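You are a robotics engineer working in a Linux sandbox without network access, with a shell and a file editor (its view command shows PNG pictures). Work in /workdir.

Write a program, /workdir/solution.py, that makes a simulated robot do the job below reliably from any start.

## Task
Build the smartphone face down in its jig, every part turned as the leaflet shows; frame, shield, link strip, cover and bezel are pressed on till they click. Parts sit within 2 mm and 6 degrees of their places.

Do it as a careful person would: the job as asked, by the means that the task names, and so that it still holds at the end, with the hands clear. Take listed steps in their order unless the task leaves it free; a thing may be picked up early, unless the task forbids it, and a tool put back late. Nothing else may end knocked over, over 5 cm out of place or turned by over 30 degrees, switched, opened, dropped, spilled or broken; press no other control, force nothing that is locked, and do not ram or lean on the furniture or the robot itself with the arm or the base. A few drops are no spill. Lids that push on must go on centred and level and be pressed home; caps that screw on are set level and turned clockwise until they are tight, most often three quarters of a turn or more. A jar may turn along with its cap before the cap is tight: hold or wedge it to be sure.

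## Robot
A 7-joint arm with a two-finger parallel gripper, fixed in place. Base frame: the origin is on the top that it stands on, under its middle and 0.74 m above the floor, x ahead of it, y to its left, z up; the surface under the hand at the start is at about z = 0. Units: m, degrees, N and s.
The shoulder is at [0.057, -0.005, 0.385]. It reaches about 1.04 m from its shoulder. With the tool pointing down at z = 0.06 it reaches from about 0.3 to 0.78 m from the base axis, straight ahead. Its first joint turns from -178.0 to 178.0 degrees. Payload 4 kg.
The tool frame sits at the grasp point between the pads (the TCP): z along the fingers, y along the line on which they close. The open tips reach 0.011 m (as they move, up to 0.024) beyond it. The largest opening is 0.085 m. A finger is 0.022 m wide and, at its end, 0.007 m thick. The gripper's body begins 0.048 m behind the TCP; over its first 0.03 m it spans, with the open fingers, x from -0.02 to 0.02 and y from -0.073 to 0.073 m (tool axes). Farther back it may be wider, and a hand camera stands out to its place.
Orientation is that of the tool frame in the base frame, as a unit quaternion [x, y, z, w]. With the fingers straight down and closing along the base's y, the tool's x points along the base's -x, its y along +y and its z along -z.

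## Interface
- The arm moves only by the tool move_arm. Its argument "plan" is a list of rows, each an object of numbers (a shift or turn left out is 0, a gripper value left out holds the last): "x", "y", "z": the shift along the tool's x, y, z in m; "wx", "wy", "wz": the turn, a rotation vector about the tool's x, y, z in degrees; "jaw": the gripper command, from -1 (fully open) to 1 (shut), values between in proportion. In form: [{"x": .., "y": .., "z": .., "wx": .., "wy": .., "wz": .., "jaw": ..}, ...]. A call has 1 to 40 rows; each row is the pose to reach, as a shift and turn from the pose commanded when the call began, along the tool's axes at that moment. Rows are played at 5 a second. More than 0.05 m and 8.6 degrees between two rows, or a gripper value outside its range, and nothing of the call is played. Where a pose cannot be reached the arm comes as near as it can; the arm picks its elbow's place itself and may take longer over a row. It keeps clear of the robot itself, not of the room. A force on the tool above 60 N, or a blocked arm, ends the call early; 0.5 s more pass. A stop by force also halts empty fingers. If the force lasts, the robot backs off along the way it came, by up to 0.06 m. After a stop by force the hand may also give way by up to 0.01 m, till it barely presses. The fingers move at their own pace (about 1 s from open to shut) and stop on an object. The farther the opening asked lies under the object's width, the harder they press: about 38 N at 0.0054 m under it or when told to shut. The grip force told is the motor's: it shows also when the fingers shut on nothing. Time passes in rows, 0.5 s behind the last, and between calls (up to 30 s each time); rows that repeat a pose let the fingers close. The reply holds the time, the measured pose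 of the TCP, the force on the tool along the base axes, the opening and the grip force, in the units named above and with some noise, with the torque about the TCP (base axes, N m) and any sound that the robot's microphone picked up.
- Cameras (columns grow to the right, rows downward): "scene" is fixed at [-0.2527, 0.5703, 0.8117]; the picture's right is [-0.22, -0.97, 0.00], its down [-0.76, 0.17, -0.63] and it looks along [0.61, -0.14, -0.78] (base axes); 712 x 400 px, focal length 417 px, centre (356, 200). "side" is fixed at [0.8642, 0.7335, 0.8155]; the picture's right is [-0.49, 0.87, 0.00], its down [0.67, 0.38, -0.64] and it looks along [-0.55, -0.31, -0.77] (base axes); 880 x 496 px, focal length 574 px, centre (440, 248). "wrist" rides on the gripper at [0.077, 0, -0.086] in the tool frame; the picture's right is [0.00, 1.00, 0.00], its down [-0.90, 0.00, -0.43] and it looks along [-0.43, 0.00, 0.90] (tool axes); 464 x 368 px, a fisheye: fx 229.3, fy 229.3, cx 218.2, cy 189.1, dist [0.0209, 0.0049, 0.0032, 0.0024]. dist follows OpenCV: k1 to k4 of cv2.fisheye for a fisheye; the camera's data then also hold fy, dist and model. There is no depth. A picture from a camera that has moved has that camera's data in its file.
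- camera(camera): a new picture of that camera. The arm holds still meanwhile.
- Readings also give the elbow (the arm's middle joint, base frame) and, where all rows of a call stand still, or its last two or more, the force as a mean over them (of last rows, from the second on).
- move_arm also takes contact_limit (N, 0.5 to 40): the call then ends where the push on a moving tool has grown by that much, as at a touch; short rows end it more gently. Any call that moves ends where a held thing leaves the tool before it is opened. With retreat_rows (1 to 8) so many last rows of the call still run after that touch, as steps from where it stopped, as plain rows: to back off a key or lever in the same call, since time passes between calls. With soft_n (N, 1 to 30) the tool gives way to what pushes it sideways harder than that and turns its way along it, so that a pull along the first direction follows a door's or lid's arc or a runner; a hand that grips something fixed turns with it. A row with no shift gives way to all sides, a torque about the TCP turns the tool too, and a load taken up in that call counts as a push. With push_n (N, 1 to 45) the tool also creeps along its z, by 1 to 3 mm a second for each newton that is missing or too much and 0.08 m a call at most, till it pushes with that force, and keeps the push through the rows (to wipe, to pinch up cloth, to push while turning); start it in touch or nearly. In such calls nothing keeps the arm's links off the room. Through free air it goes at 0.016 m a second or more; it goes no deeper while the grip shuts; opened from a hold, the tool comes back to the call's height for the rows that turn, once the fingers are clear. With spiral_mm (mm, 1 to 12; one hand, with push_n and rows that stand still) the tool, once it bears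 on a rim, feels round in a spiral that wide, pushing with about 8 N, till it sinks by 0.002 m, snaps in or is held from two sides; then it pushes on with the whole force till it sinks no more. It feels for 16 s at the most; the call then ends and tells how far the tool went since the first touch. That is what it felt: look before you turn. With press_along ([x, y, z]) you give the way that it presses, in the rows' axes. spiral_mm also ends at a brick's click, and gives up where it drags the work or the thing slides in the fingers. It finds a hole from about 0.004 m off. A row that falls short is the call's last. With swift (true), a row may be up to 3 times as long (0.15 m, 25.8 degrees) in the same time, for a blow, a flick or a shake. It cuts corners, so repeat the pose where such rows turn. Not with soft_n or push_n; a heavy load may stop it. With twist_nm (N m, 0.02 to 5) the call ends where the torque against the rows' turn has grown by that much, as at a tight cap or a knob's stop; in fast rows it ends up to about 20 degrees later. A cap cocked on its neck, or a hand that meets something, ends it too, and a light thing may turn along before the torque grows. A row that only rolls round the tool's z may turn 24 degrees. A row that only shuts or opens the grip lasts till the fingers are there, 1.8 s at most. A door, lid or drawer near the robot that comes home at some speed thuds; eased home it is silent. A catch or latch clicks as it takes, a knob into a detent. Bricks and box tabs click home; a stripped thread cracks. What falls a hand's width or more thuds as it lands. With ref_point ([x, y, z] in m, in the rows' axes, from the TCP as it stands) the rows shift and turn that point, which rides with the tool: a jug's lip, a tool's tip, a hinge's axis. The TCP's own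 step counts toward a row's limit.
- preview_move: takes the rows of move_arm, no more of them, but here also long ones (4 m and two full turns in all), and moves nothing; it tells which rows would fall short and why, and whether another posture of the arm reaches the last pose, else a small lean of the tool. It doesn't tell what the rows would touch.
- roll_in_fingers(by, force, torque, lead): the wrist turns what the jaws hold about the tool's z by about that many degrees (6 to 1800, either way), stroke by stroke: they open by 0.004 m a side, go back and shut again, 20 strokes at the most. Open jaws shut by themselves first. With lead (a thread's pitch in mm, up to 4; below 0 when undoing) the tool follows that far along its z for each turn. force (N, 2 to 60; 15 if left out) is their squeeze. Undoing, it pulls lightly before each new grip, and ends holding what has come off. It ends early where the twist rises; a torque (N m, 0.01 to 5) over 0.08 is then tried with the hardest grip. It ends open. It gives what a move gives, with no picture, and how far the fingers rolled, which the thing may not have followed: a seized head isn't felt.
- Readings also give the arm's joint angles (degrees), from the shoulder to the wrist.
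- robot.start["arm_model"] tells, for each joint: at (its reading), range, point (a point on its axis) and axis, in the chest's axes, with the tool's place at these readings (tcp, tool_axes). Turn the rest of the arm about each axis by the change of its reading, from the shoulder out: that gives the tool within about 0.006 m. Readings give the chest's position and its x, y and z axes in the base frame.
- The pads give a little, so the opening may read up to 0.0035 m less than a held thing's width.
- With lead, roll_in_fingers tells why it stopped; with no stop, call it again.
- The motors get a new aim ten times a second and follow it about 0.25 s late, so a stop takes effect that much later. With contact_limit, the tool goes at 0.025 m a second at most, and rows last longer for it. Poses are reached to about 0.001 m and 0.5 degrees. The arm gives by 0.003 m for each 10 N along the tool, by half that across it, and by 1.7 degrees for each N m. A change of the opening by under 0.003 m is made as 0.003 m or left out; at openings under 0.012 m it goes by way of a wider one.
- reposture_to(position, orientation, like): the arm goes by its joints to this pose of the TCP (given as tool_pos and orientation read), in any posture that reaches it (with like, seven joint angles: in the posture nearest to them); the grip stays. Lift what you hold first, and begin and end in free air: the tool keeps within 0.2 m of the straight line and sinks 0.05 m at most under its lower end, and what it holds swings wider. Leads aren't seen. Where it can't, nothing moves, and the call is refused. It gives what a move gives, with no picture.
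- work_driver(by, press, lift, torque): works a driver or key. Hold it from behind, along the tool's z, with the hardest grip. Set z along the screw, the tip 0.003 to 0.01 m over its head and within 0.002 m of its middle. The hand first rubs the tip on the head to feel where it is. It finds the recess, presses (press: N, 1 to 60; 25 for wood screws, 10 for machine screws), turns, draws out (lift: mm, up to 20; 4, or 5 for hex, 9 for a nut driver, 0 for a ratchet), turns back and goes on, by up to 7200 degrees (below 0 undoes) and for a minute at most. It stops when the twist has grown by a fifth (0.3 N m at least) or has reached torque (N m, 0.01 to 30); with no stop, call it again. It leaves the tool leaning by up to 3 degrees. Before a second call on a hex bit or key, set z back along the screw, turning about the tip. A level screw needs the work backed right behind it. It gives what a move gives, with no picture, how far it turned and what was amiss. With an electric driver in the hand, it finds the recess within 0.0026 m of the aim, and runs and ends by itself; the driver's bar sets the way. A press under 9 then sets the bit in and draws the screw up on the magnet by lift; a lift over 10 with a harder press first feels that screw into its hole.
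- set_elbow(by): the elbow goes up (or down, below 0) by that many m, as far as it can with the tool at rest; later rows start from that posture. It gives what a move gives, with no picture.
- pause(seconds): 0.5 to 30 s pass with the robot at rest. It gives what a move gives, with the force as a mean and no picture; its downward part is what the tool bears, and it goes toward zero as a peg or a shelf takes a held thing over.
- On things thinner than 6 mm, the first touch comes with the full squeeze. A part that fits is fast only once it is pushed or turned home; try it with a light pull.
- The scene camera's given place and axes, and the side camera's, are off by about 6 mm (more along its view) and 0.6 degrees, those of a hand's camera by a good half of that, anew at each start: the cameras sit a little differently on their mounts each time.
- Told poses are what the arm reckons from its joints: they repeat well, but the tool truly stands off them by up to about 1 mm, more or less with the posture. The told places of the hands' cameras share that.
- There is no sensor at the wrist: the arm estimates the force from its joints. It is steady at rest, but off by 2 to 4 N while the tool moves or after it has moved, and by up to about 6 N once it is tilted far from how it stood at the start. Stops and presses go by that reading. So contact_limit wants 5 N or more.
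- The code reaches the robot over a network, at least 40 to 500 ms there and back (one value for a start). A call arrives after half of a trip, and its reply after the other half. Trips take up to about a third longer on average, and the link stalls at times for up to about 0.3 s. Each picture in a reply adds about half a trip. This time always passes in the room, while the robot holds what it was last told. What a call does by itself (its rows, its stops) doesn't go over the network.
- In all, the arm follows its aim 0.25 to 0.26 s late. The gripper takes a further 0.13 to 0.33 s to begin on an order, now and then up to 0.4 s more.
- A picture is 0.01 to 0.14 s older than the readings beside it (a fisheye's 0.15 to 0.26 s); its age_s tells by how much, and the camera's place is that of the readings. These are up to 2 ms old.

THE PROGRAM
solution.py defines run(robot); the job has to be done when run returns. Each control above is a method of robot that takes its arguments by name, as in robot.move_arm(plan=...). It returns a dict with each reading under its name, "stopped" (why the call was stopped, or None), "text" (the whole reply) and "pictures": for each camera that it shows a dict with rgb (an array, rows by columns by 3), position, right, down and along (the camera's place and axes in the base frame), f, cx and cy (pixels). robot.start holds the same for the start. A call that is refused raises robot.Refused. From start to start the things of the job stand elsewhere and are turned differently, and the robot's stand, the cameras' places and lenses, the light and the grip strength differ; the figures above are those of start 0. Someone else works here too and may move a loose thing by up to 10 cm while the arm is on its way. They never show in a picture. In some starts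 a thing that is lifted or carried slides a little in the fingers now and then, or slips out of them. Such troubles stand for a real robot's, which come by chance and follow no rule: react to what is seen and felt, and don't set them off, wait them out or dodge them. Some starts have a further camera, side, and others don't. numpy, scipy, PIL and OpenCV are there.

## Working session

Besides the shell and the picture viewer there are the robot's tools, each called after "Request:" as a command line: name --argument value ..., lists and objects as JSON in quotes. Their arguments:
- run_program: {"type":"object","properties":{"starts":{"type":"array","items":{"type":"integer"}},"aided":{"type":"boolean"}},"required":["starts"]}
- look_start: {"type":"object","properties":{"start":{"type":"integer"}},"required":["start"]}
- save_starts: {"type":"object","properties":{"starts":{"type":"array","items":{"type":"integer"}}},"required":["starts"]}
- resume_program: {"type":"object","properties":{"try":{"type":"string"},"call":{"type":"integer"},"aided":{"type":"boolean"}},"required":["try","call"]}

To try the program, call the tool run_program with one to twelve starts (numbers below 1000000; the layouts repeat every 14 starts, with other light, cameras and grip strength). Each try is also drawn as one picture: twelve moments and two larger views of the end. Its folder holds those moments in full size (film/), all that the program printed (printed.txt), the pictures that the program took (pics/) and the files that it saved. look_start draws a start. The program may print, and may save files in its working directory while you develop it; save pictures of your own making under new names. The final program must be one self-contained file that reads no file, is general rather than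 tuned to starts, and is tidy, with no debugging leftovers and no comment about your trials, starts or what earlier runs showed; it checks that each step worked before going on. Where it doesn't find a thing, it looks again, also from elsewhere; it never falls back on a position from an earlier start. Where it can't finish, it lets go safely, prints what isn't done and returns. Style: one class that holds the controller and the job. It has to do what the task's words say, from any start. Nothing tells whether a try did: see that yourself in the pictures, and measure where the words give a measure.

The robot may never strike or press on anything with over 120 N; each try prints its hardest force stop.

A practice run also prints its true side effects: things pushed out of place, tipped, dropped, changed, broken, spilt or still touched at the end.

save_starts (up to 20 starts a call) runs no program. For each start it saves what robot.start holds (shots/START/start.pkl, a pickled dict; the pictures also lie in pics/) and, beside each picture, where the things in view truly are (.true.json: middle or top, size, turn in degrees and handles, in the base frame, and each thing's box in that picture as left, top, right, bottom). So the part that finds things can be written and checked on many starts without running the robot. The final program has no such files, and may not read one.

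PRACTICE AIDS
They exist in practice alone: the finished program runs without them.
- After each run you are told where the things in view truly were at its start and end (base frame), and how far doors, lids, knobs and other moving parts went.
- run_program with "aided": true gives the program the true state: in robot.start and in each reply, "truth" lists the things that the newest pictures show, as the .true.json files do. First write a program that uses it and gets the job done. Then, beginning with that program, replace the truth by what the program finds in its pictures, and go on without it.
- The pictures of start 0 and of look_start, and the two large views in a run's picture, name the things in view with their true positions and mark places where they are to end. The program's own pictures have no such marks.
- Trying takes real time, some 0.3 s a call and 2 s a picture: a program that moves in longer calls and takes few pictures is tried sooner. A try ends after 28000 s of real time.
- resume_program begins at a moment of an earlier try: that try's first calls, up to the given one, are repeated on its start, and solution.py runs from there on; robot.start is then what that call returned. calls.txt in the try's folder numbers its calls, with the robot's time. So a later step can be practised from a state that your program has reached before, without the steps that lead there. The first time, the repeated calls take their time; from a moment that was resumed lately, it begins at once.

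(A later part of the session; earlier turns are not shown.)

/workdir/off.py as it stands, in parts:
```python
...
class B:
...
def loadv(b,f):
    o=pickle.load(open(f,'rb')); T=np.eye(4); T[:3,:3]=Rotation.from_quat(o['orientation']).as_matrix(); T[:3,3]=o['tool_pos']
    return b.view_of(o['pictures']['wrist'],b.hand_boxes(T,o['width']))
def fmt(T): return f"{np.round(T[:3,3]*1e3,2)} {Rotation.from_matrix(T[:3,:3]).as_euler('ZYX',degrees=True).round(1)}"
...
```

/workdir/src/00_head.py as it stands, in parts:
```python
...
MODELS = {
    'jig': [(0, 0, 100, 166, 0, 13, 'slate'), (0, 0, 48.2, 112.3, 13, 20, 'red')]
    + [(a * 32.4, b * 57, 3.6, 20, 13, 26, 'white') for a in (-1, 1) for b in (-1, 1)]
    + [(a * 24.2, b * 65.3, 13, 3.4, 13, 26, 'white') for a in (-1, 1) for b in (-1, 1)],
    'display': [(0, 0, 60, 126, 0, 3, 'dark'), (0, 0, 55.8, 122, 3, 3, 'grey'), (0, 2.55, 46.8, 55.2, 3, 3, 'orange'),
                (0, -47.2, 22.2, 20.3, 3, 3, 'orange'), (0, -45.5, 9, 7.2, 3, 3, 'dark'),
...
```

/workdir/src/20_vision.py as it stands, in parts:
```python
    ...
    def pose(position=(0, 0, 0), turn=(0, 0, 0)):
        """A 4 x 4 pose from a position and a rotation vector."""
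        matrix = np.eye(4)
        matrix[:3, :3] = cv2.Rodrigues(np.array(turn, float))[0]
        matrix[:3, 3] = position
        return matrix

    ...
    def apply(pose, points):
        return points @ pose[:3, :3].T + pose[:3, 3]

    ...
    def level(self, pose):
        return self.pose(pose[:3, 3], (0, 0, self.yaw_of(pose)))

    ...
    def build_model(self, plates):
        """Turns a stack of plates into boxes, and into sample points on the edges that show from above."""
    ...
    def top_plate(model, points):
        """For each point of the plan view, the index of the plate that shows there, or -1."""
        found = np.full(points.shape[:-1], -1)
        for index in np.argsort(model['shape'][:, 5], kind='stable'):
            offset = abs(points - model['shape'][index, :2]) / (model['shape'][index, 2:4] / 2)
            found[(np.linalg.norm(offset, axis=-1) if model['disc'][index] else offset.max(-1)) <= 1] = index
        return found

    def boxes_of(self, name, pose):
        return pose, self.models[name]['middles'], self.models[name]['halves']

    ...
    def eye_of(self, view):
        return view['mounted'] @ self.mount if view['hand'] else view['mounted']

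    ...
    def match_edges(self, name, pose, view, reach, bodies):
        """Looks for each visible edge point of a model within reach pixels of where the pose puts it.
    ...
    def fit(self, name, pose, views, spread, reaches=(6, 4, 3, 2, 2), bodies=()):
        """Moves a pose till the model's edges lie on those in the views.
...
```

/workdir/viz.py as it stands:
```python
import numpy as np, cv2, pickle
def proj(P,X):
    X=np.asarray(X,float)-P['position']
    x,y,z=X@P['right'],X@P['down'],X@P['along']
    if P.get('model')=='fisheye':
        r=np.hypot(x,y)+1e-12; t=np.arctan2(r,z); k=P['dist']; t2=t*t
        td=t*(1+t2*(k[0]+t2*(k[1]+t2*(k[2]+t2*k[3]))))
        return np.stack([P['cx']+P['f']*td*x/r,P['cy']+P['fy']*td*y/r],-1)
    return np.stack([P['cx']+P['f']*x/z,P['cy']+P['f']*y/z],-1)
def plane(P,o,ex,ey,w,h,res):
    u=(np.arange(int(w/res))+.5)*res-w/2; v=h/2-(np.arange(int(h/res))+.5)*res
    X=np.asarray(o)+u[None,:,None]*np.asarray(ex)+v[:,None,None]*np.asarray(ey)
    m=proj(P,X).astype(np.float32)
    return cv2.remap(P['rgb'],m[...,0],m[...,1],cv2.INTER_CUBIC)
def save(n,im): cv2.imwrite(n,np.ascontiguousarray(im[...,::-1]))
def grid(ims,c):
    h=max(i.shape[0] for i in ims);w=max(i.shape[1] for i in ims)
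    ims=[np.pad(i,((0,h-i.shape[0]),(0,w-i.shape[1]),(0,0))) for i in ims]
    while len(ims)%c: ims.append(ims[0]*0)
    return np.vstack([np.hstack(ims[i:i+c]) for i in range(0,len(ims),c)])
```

View /workdir/tmp/a.png

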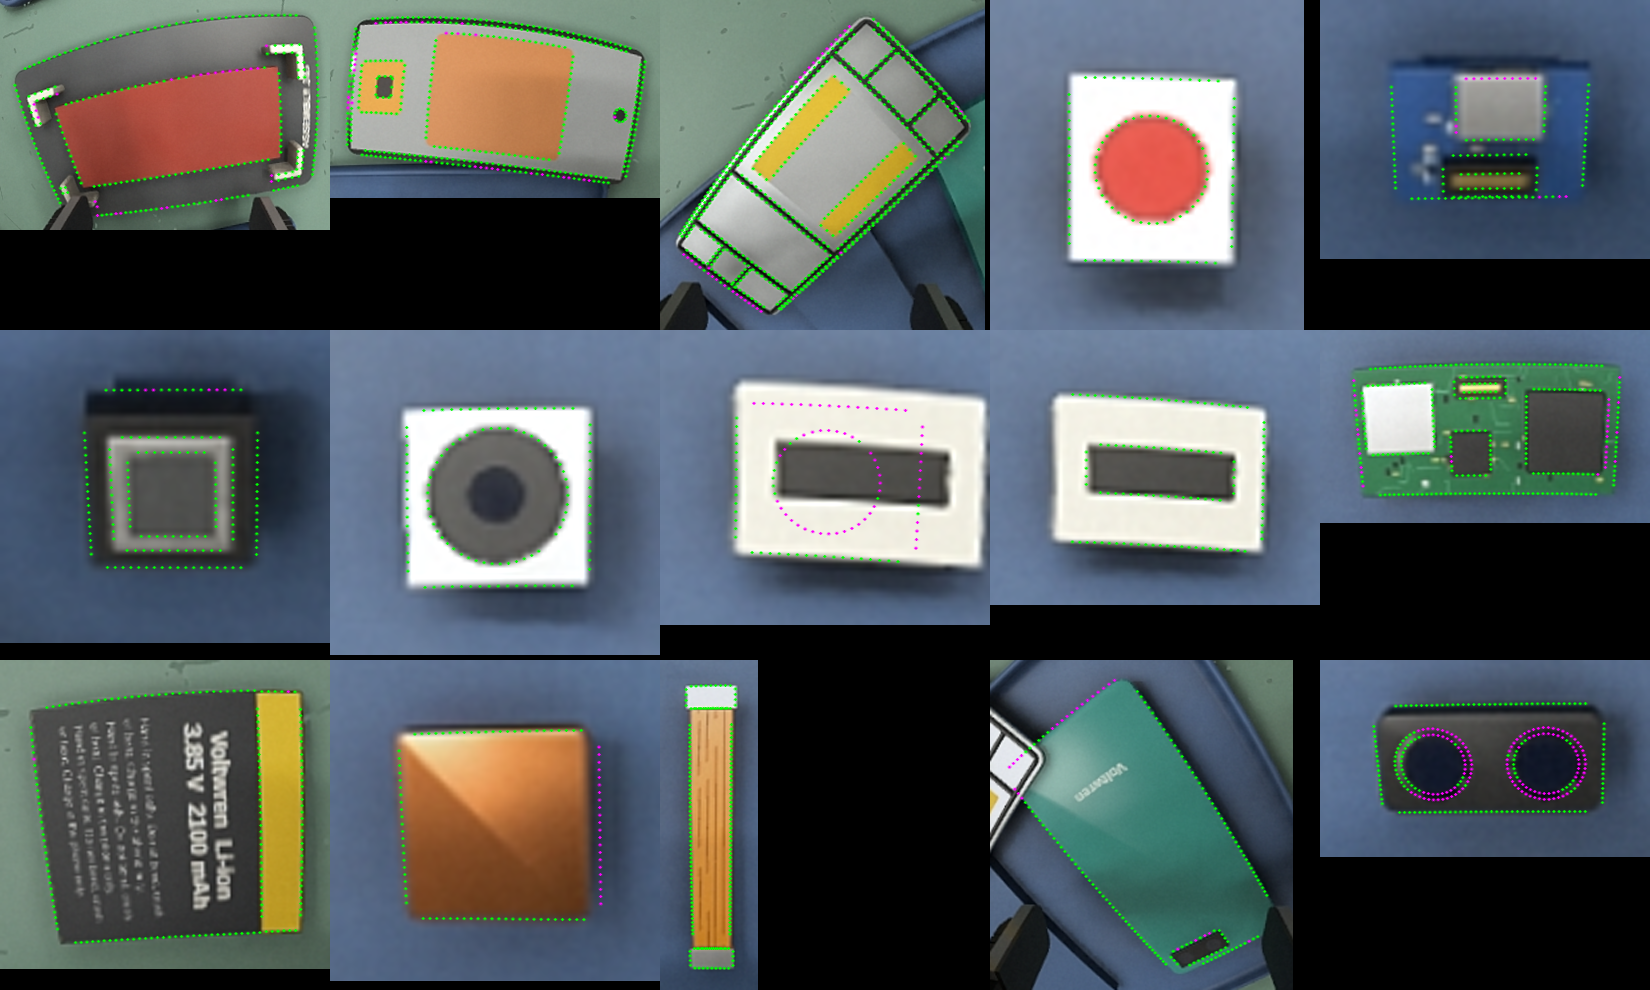

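```bash
cd /workdir; cat > ba.py <<'EOF'
from off import *
import sys
def ba(b,V,P,iters=6,fixz=True,lock=None,reach0=3,fitmount=False):
    M={n:[list(p) for p in MODELS[n]] for n in P}
    for it in range(iters):
        idx={};N=0
        for n in P:
            idx[n]=N;N+=6+5*len(M[n])
        v0=N;N+=6*len(V)
        H=np.zeros((N,N));g=np.zeros(N);rs=[]
        for n,T in P.items():
            m=b.models[n]; inner=b.top_plate(m,m['points'][:,:2]-.25e-3*m['normals'][:,:2]); outer=b.top_plate(m,m['points'][:,:2]+.25e-3*m['normals'][:,:2])
            for vi,v in enumerate(V):
                pts,G,f,w,t=b.match_edges(n,T,v,reach0 if it<2 else 2,[b.boxes_of(k,P[k]) for k in P if k!=n])
                if len(pts)<8: continue
                loc=b.apply(np.linalg.inv(T),pts); k=np.linalg.norm(loc[:,None,:2]-m['points'][None,:,:2],axis=2).argmin(1)
                Gl=G@T[:3,:3]; J=np.zeros((len(pts),N)); o=idx[n]
                J[:,o:o+3]=Gl; J[:,o+3:o+6]=np.cross(loc,Gl)
                r=np.arange(len(pts)); po=o+6+5*inner[k]; nn=m['normals'][k]
                J[r,po]=Gl[:,0];J[r,po+1]=Gl[:,1]
                d=m['disc'][inner[k]]
                J[r,po+2]=np.where(d,(Gl*nn).sum(1),Gl[:,0]*nn[:,0])/2; J[r,po+3]=np.where(d,0,Gl[:,1]*nn[:,1])/2
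                istop=abs(loc[:,2]-m['points'][k,2])<1e-6
                J[r,po+4]+=Gl[:,2]*istop; J[r,o+6+5*np.maximum(outer[k],0)+4]+=Gl[:,2]*(~istop)*(outer[k]>=0)
                E=b.eye_of(v); J[:,v0+6*vi:v0+6*vi+3]=-G@E[:3,:3]; J[:,v0+6*vi+3:v0+6*vi+6]=-np.cross(pts-E[:3,3],G)@E[:3,:3]
                ww=w/(1+(f/.6)**2); H+=(J.T*ww)@J; g+=(J.T*ww)@f; rs+=list(f[w>.3])
        pr=np.zeros(N)
        for n in P:
            o=idx[n]; pr[o:o+6]=1/np.array([1e-3,1e-3,1e-6 if fixz else 1e-3,1e-5 if fixz else .02,1e-5 if fixz else .02,1e-2])**2
            pr[o+6:o+6+5*len(M[n])]=1/.5e-3**2; pr[o+6:o+8]=1e14
            if not fixz: pr[o+10]=1e14
        pr[v0:]=np.tile(1/np.r_[[.05e-3]*3,[.0003]*3]**2,len(V))
        x=np.linalg.solve(H+np.diag(pr),g)
        for n in P:
            o=idx[n]; P[n]=P[n]@b.pose(x[o:o+3],x[o+3:o+6])
            for i,p in enumerate(M[n]):
                d=x[o+6+5*i:o+11+5*i]*1e3; flat=p[4]==p[5]
                p[0]+=d[0];p[1]+=d[1];p[2]+=d[2];p[3]+=d[3] if p[3] else 0;p[5]+=d[4]
                if i: 
                    under=[q[5] for q in M[n][:i] if abs(q[0]-p[0])<q[2]/2 and abs(q[1]-p[1])<(q[3] or q[2])/2]
                    if under: p[5]=max(p[5],max(under)); p[4]=max(under)
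            b.models[n]=b.build_model(M[n])
        for vi,v in enumerate(V): v['mounted']=v['mounted']@b.pose(x[v0+6*vi:v0+6*vi+3],x[v0+6*vi+3:v0+6*vi+6])
    print('median resid',np.median(np.abs(rs)))
    for n in P:
        print(n,fmt(P[n])); print('   ',[tuple(round(float(a),1) for a in p[:6])+(p[6],) for p in M[n]])
    return M
if __name__=='__main__':
    from t1 import D
    b=B(); c=np.load('cal0.npy'); b.mount=b.pose(c[:3],c[3:6])
    V=[loadv(b,f'runs/006_start0/{n}{k}.pkl') for n in ('ear','silver','motor','board','shield','strip') for k in range(3)]
    P={n:b.pose(np.array(d[2])+[-.0004,.0008,0],(0,0,np.pi)) for n,d in D.items() if d[2][2]==.011}
    for n in P: P[n]=b.fit(n,P[n],V,(1,1,.001,.001,1),(3,2))[0]
    ba(b,V,P)
    for n in ('jig','cover','frame','display','battery'):
        V=[loadv(b,f'runs/006_start0/{D[n][0]}{k}.pkl') for k in range(D[n][1])]
        if n=='cover': V+=[loadv(b,f'runs/006_start0/frame{k}.pkl') for k in range(4)]
        if n=='frame': V+=[loadv(b,f'runs/006_start0/cover{k}.pkl') for k in range(4)]
        if n in('battery','display'): V+=[loadv(b,f'runs/006_start0/jig{k}.pkl') for k in range(1,8,2)]
        T=pickle.load(open('tmp/P.pkl','rb'))[n]
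        flat=n in('jig','cover','battery')
        if flat: T=b.level(T); T[2,3]=D[n][2][2]
        if n!='frame': ba(b,V,{n:T},fixz=flat)
EOF
python3 ba.py
```

```text
median resid 0.14049243732304745
motor [ 59.52 437.9   11.  ] [180.   0.  -0.]
    [(0.0, 0.0, 12.7, 15.3, 0.0, 5.6, 'grey'), (-0.0, -0.0, 8.8, 0.0, 5.6, 5.8, 'red')]
charging board [ 55.5  376.05  11.  ] [-179.9    0.    -0. ]
    [(0.0, 0.0, 20.1, 14.9, 0.0, 2.4, 'blue'), (-1.1, -4.0, 8.7, 6.8, 2.4, 4.7, 'grey'), (-0.0, 4.2, 10.1, 4.0, 2.4, 4.4, 'dark'), (-0.0, 4.2, 8.0, 1.3, 4.4, 4.5, 'gold')]
loudspeaker [109.67 375.87  11.  ] [179.9   0.    0. ]
    [(-0.0, -0.0, 14.8, 15.3, 0.0, 5.4, 'dark'), (0.1, 0.0, 10.7, 11.3, 5.4, 5.5, 'grey'), (0.0, 0.0, 7.6, 8.3, 5.5, 5.6, 'dark')]
silver camera [109.58 437.91  11.  ] [179.9   0.   -0. ]
    [(0.0, -0.0, 14.4, 14.4, 0.0, 5.5, 'grey'), (-0.0, -0.0, 11.0, 0.0, 5.5, 7.3, 'dark')]
gold camera [157.72 437.91  11.  ] [-179.8    0.     0. ]
    [(-0.0, -0.0, 12.6, 14.5, 0.0, 4.8, 'gold'), (0.0, 0.0, 8.2, 0.0, 4.8, 6.9, 'dark')]
earpiece [207.57 437.86  11.  ] [-179.9    0.     0. ]
    [(0.0, -0.0, 20.7, 14.6, 0.0, 6.2, 'white'), (-0.1, 0.0, 14.5, 4.8, 6.2, 6.2, 'dark')]
main board [104.67 313.73  11.  ] [179.9   0.    0. ]
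    [(-0.0, -0.0, 52.4, 26.2, 0.0, 3.7, 'green'), (-15.6, 0.0, 15.6, 16.6, 3.7, 5.7, 'dark'), (3.0, 4.5, 8.0, 9.2, 3.7, 4.2, 'dark'), (17.0, -3.0, 13.8, 13.8, 3.7, 4.4, 'grey'), (1.0, -8.5, 10.1, 4.0, 3.7, 4.5, 'dark'), (0.9, -8.6, 8.0, 1.3, 4.5, 4.5, 'gold')]
shield [ 31.5  313.66  11.  ] [-179.9    0.    -0. ]
    [(0.0, 0.0, 18.5, 19.5, 0.0, 2.3, 'copper')]
link strip [ -8.65 403.99  11.  ] [-179.9    0.     0. ]
    [(0.0, -0.0, 10.0, 62.7, 1.0, 1.4, 'orange'), (-0.0, -34.0, 11.8, 5.7, 0.0, 2.5, 'grey'), (0.0, 34.2, 11.9, 5.9, 0.0, 2.1, 'grey')]
bezel [179.76 389.93  11.  ] [-180.   -0.   -0.]
    [(-0.0, -0.0, 30.2, 14.2, 0.0, 4.3, 'dark'), (-7.4, -0.0, 10.3, 0.0, 4.3, 5.0, 'grey'), (7.5, 0.0, 10.3, 0.0, 4.3, 4.8, 'grey'), (-7.4, 0.0, 8.0, 0.0, 5.0, 5.0, 'dark'), (7.5, 0.0, 8.0, 0.0, 4.8, 4.8, 'dark')]
median resid 0.1466040600633448
jig [340.02 355.96   0.  ] [ 0. -0.  0.]
    [(0.0, 0.0, 100.3, 166.0, 0.0, 13.5, 'slate'), (-0.1, -0.2, 47.9, 112.0, 13.5, 20.3, 'red'), (-32.6, -57.0, 3.7, 20.0, 13.5, 25.5, 'white'), (-32.6, 57.0, 3.7, 20.0, 13.5, 25.4, 'white'), (32.3, -57.0, 3.8, 20.0, 13.5, 25.3, 'white'), (32.3, 57.0, 3.7, 20.0, 13.5, 26.1, 'white'), (-24.2, -65.6, 13.0, 3.6, 13.5, 25.7, 'white'), (-24.2, 65.1, 13.0, 3.6, 13.5, 26.3, 'white'), (24.2, -65.6, 13.0, 3.6, 13.5, 25.9, 'white'), (24.2, 65.2, 13.0, 3.6, 13.5, 26.2, 'white')]
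median resid 0.10341070100779844
cover [667.75 354.3    4.  ] [-176.2    0.    -0. ]
    [(0.0, 0.0, 59.4, 125.5, 0.0, 9.2, 'teal'), (10.6, 52.2, 27.0, 11.0, 9.2, 10.5, 'dark')]
median resid 0.11904503320026816
display [195.87 511.14   5.54] [-97.2  -9.3   1.2]
    [(-0.0, -0.0, 60.1, 125.8, 0.0, 3.0, 'dark'), (0.0, 0.1, 55.1, 121.1, 3.0, 3.9, 'grey'), (0.0, 3.0, 46.3, 54.6, 3.9, 3.9, 'orange'), (0.0, -46.6, 22.1, 20.7, 3.9, 3.9, 'orange'), (-0.0, -44.8, 9.0, 7.4, 3.9, 3.9, 'dark'), (0.0, 54.0, 5.7, 0.0, 3.9, 3.9, 'dark')]
median resid 0.1671229374895578
battery [395.29 505.93   0.  ] [-87.  -0.  -0.]
    [(-0.0, 0.0, 51.8, 54.3, 0.0, 5.8, 'dark'), (0.1, 22.8, 51.1, 8.7, 5.8, 5.8, 'yellow')]
```

```bash
cd /workdir; ls; cat src/00_head.py
```

```text
ba.py
body.py
cal0.npy
cal0.py
cal1.npy
cal1.py
lib0.py
lib1.py
meas.py
off.py
pics
runs
shots
solution.py
src
start0
t1.py
tmp
viz.py
"""Builds the smartphone in its jig, in the order and the turn that the leaflet shows."""
import itertools

import cv2
import numpy as np
from scipy.spatial.transform import Rotation

MM = 1e-3
DEG = np.pi / 180

# Typical look of each surface, and how far its hue may stray.
COLOURS = {
    'table': ((125, 150, 128), .06), 'tray': ((76, 99, 143), .09), 'dark': ((58, 58, 60), .09),
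    'grey': ((175, 177, 180), .055), 'white': ((225, 222, 210), .06), 'red': ((200, 72, 60), .2),
    'orange': ((228, 150, 82), .15), 'yellow': ((222, 188, 45), .18), 'gold': ((225, 190, 85), .2),
    'copper': ((195, 112, 55), .19), 'teal': ((60, 140, 120), .12), 'green': ((55, 125, 70), .13),
    'blue': ((42, 80, 140), .13), 'slate': ((85, 85, 88), .07),
}

# Each thing is a stack of plates: (x, y, width, length, bottom, top, colour), in mm from the middle of
# its underside, with y toward the top end of the phone. A length of 0 makes the plate a disc.
MODELS = {
    'jig': [(0, 0, 100, 166, 0, 13, 'slate'), (0, 0, 48.2, 112.3, 13, 20, 'red')]
    + [(a * 32.4, b * 57, 3.6, 20, 13, 26, 'white') for a in (-1, 1) for b in (-1, 1)]
    + [(a * 24.2, b * 65.3, 13, 3.4, 13, 26, 'white') for a in (-1, 1) for b in (-1, 1)],
    'display': [(0, 0, 60, 126, 0, 3, 'dark'), (0, 0, 55.8, 122, 3, 3, 'grey'), (0, 2.55, 46.8, 55.2, 3, 3, 'orange'),
                (0, -47.2, 22.2, 20.3, 3, 3, 'orange'), (0, -45.5, 9, 7.2, 3, 3, 'dark'),
                (0, 54.5, 5.8, 0, 3, 3, 'dark')],
    'frame': [(0, 0, 60, 126, 0, 3, 'grey')]
    + [(a * 17.7, -14.35, 8.8, 46.2, 3, 3, 'yellow') for a in (-1, 1)]
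    + [(a * 27.55, 0, 1.6, 123.4, 3, 5, 'dark') for a in (-1, 1)]
    + [(0, y, 53.5, 1.6, 3, 5, 'dark') for y in (-60.9, -43.3, 14.6, 43.7, 60.9)]
    + [(x, y, 1.6, 16, 3, 5, 'dark') for x, y in ((-10.35, -52.1), (12.4, -52.1), (-4.45, 52.3), (10.6, 52.3))],
    'motor': [(0, 0, 12.7, 14.8, 0, 6, 'grey'), (0, 0, 8.7, 0, 6, 6, 'red')],
    'charging board': [(0, 0, 20, 14.8, 0, 3.5, 'blue'), (-1, -3.8, 9, 7, 3.5, 4.5, 'grey'),
                       (0, 4.2, 9.8, 4.2, 3.5, 5, 'dark'), (0, 4.4, 8, 1.8, 5, 5, 'gold')],
    'loudspeaker': [(0, 0, 14.8, 14.8, 0, 6, 'dark'), (0, 0, 10.6, 11.2, 6, 6, 'grey'), (0, 0, 7.6, 8.3, 6, 6, 'dark')],
    'silver camera': [(0, 0, 14.5, 14.6, 0, 6, 'grey'), (0, 0, 11, 0, 6, 7, 'dark')],
    'gold camera': [(0, 0, 12.4, 14.6, 0, 6, 'gold'), (0, 0, 8.4, 0, 6, 7, 'dark')],
    'earpiece': [(0, 0, 20.7, 14.7, 0, 6, 'white'), (0, 0, 14.6, 4.8, 6, 6, 'dark')],
    'main board': [(0, 0, 52.2, 26.3, 0, 3.5, 'green'), (-15.9, 0, 15.8, 16.6, 3.5, 5.5, 'dark'),
                   (3, 4.5, 7.8, 9, 3.5, 4.5, 'dark'), (17, -3, 14, 14, 3.5, 5.5, 'grey'),
                   (0.9, -8.7, 9.8, 4, 3.5, 5, 'dark'), (0.9, -8.7, 8, 1.6, 5, 5, 'gold')],
    'battery': [(0, 0, 52.2, 55, 0, 5, 'dark'), (0, 23.1, 51.8, 8.8, 5, 5, 'yellow')],
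    'shield': [(0, 0, 18.6, 19.8, 0, 3, 'copper')],
    'link strip': [(0, 0, 10, 62.6, 1, 2, 'orange')] + [(0, b * 34.2, 11.8, 5.9, 0, 2, 'grey') for b in (-1, 1)],
    'cover': [(0, 0, 60, 126, 0, 8.7, 'teal'), (10.6, 52.6, 27, 11, 8.7, 10.7, 'dark')],
    'bezel': [(0, 0, 30, 14, 0, 4, 'dark')] + [(a * 7.5, 0, 10.3, 0, 4, 4, 'grey') for a in (-1, 1)]
    + [(a * 7.5, 0, 8.6, 0, 4, 4, 'dark') for a in (-1, 1)],
    'small tray': [(0, 0, 300, 210, 0, 4, 'tray'), (-95, 48, 43, 46, 4, 11, 'tray')]
    + [(a * 147.5, 0, 5, 210, 4, 11, 'tray') for a in (-1, 1)] + [(0, b * 102.5, 300, 5, 4, 11, 'tray') for b in (-1, 1)],
    'large tray': [(0, 0, 300, 190, 0, 4, 'tray'), (0, 0, 50, 116, 4, 11, 'tray'), (92, 0, 50, 116, 4, 11, 'tray')]
    + [(a * 147.5, 0, 5, 190, 4, 11, 'tray') for a in (-1, 1)] + [(0, b * 92.5, 300, 5, 4, 11, 'tray') for b in (-1, 1)],
}
```

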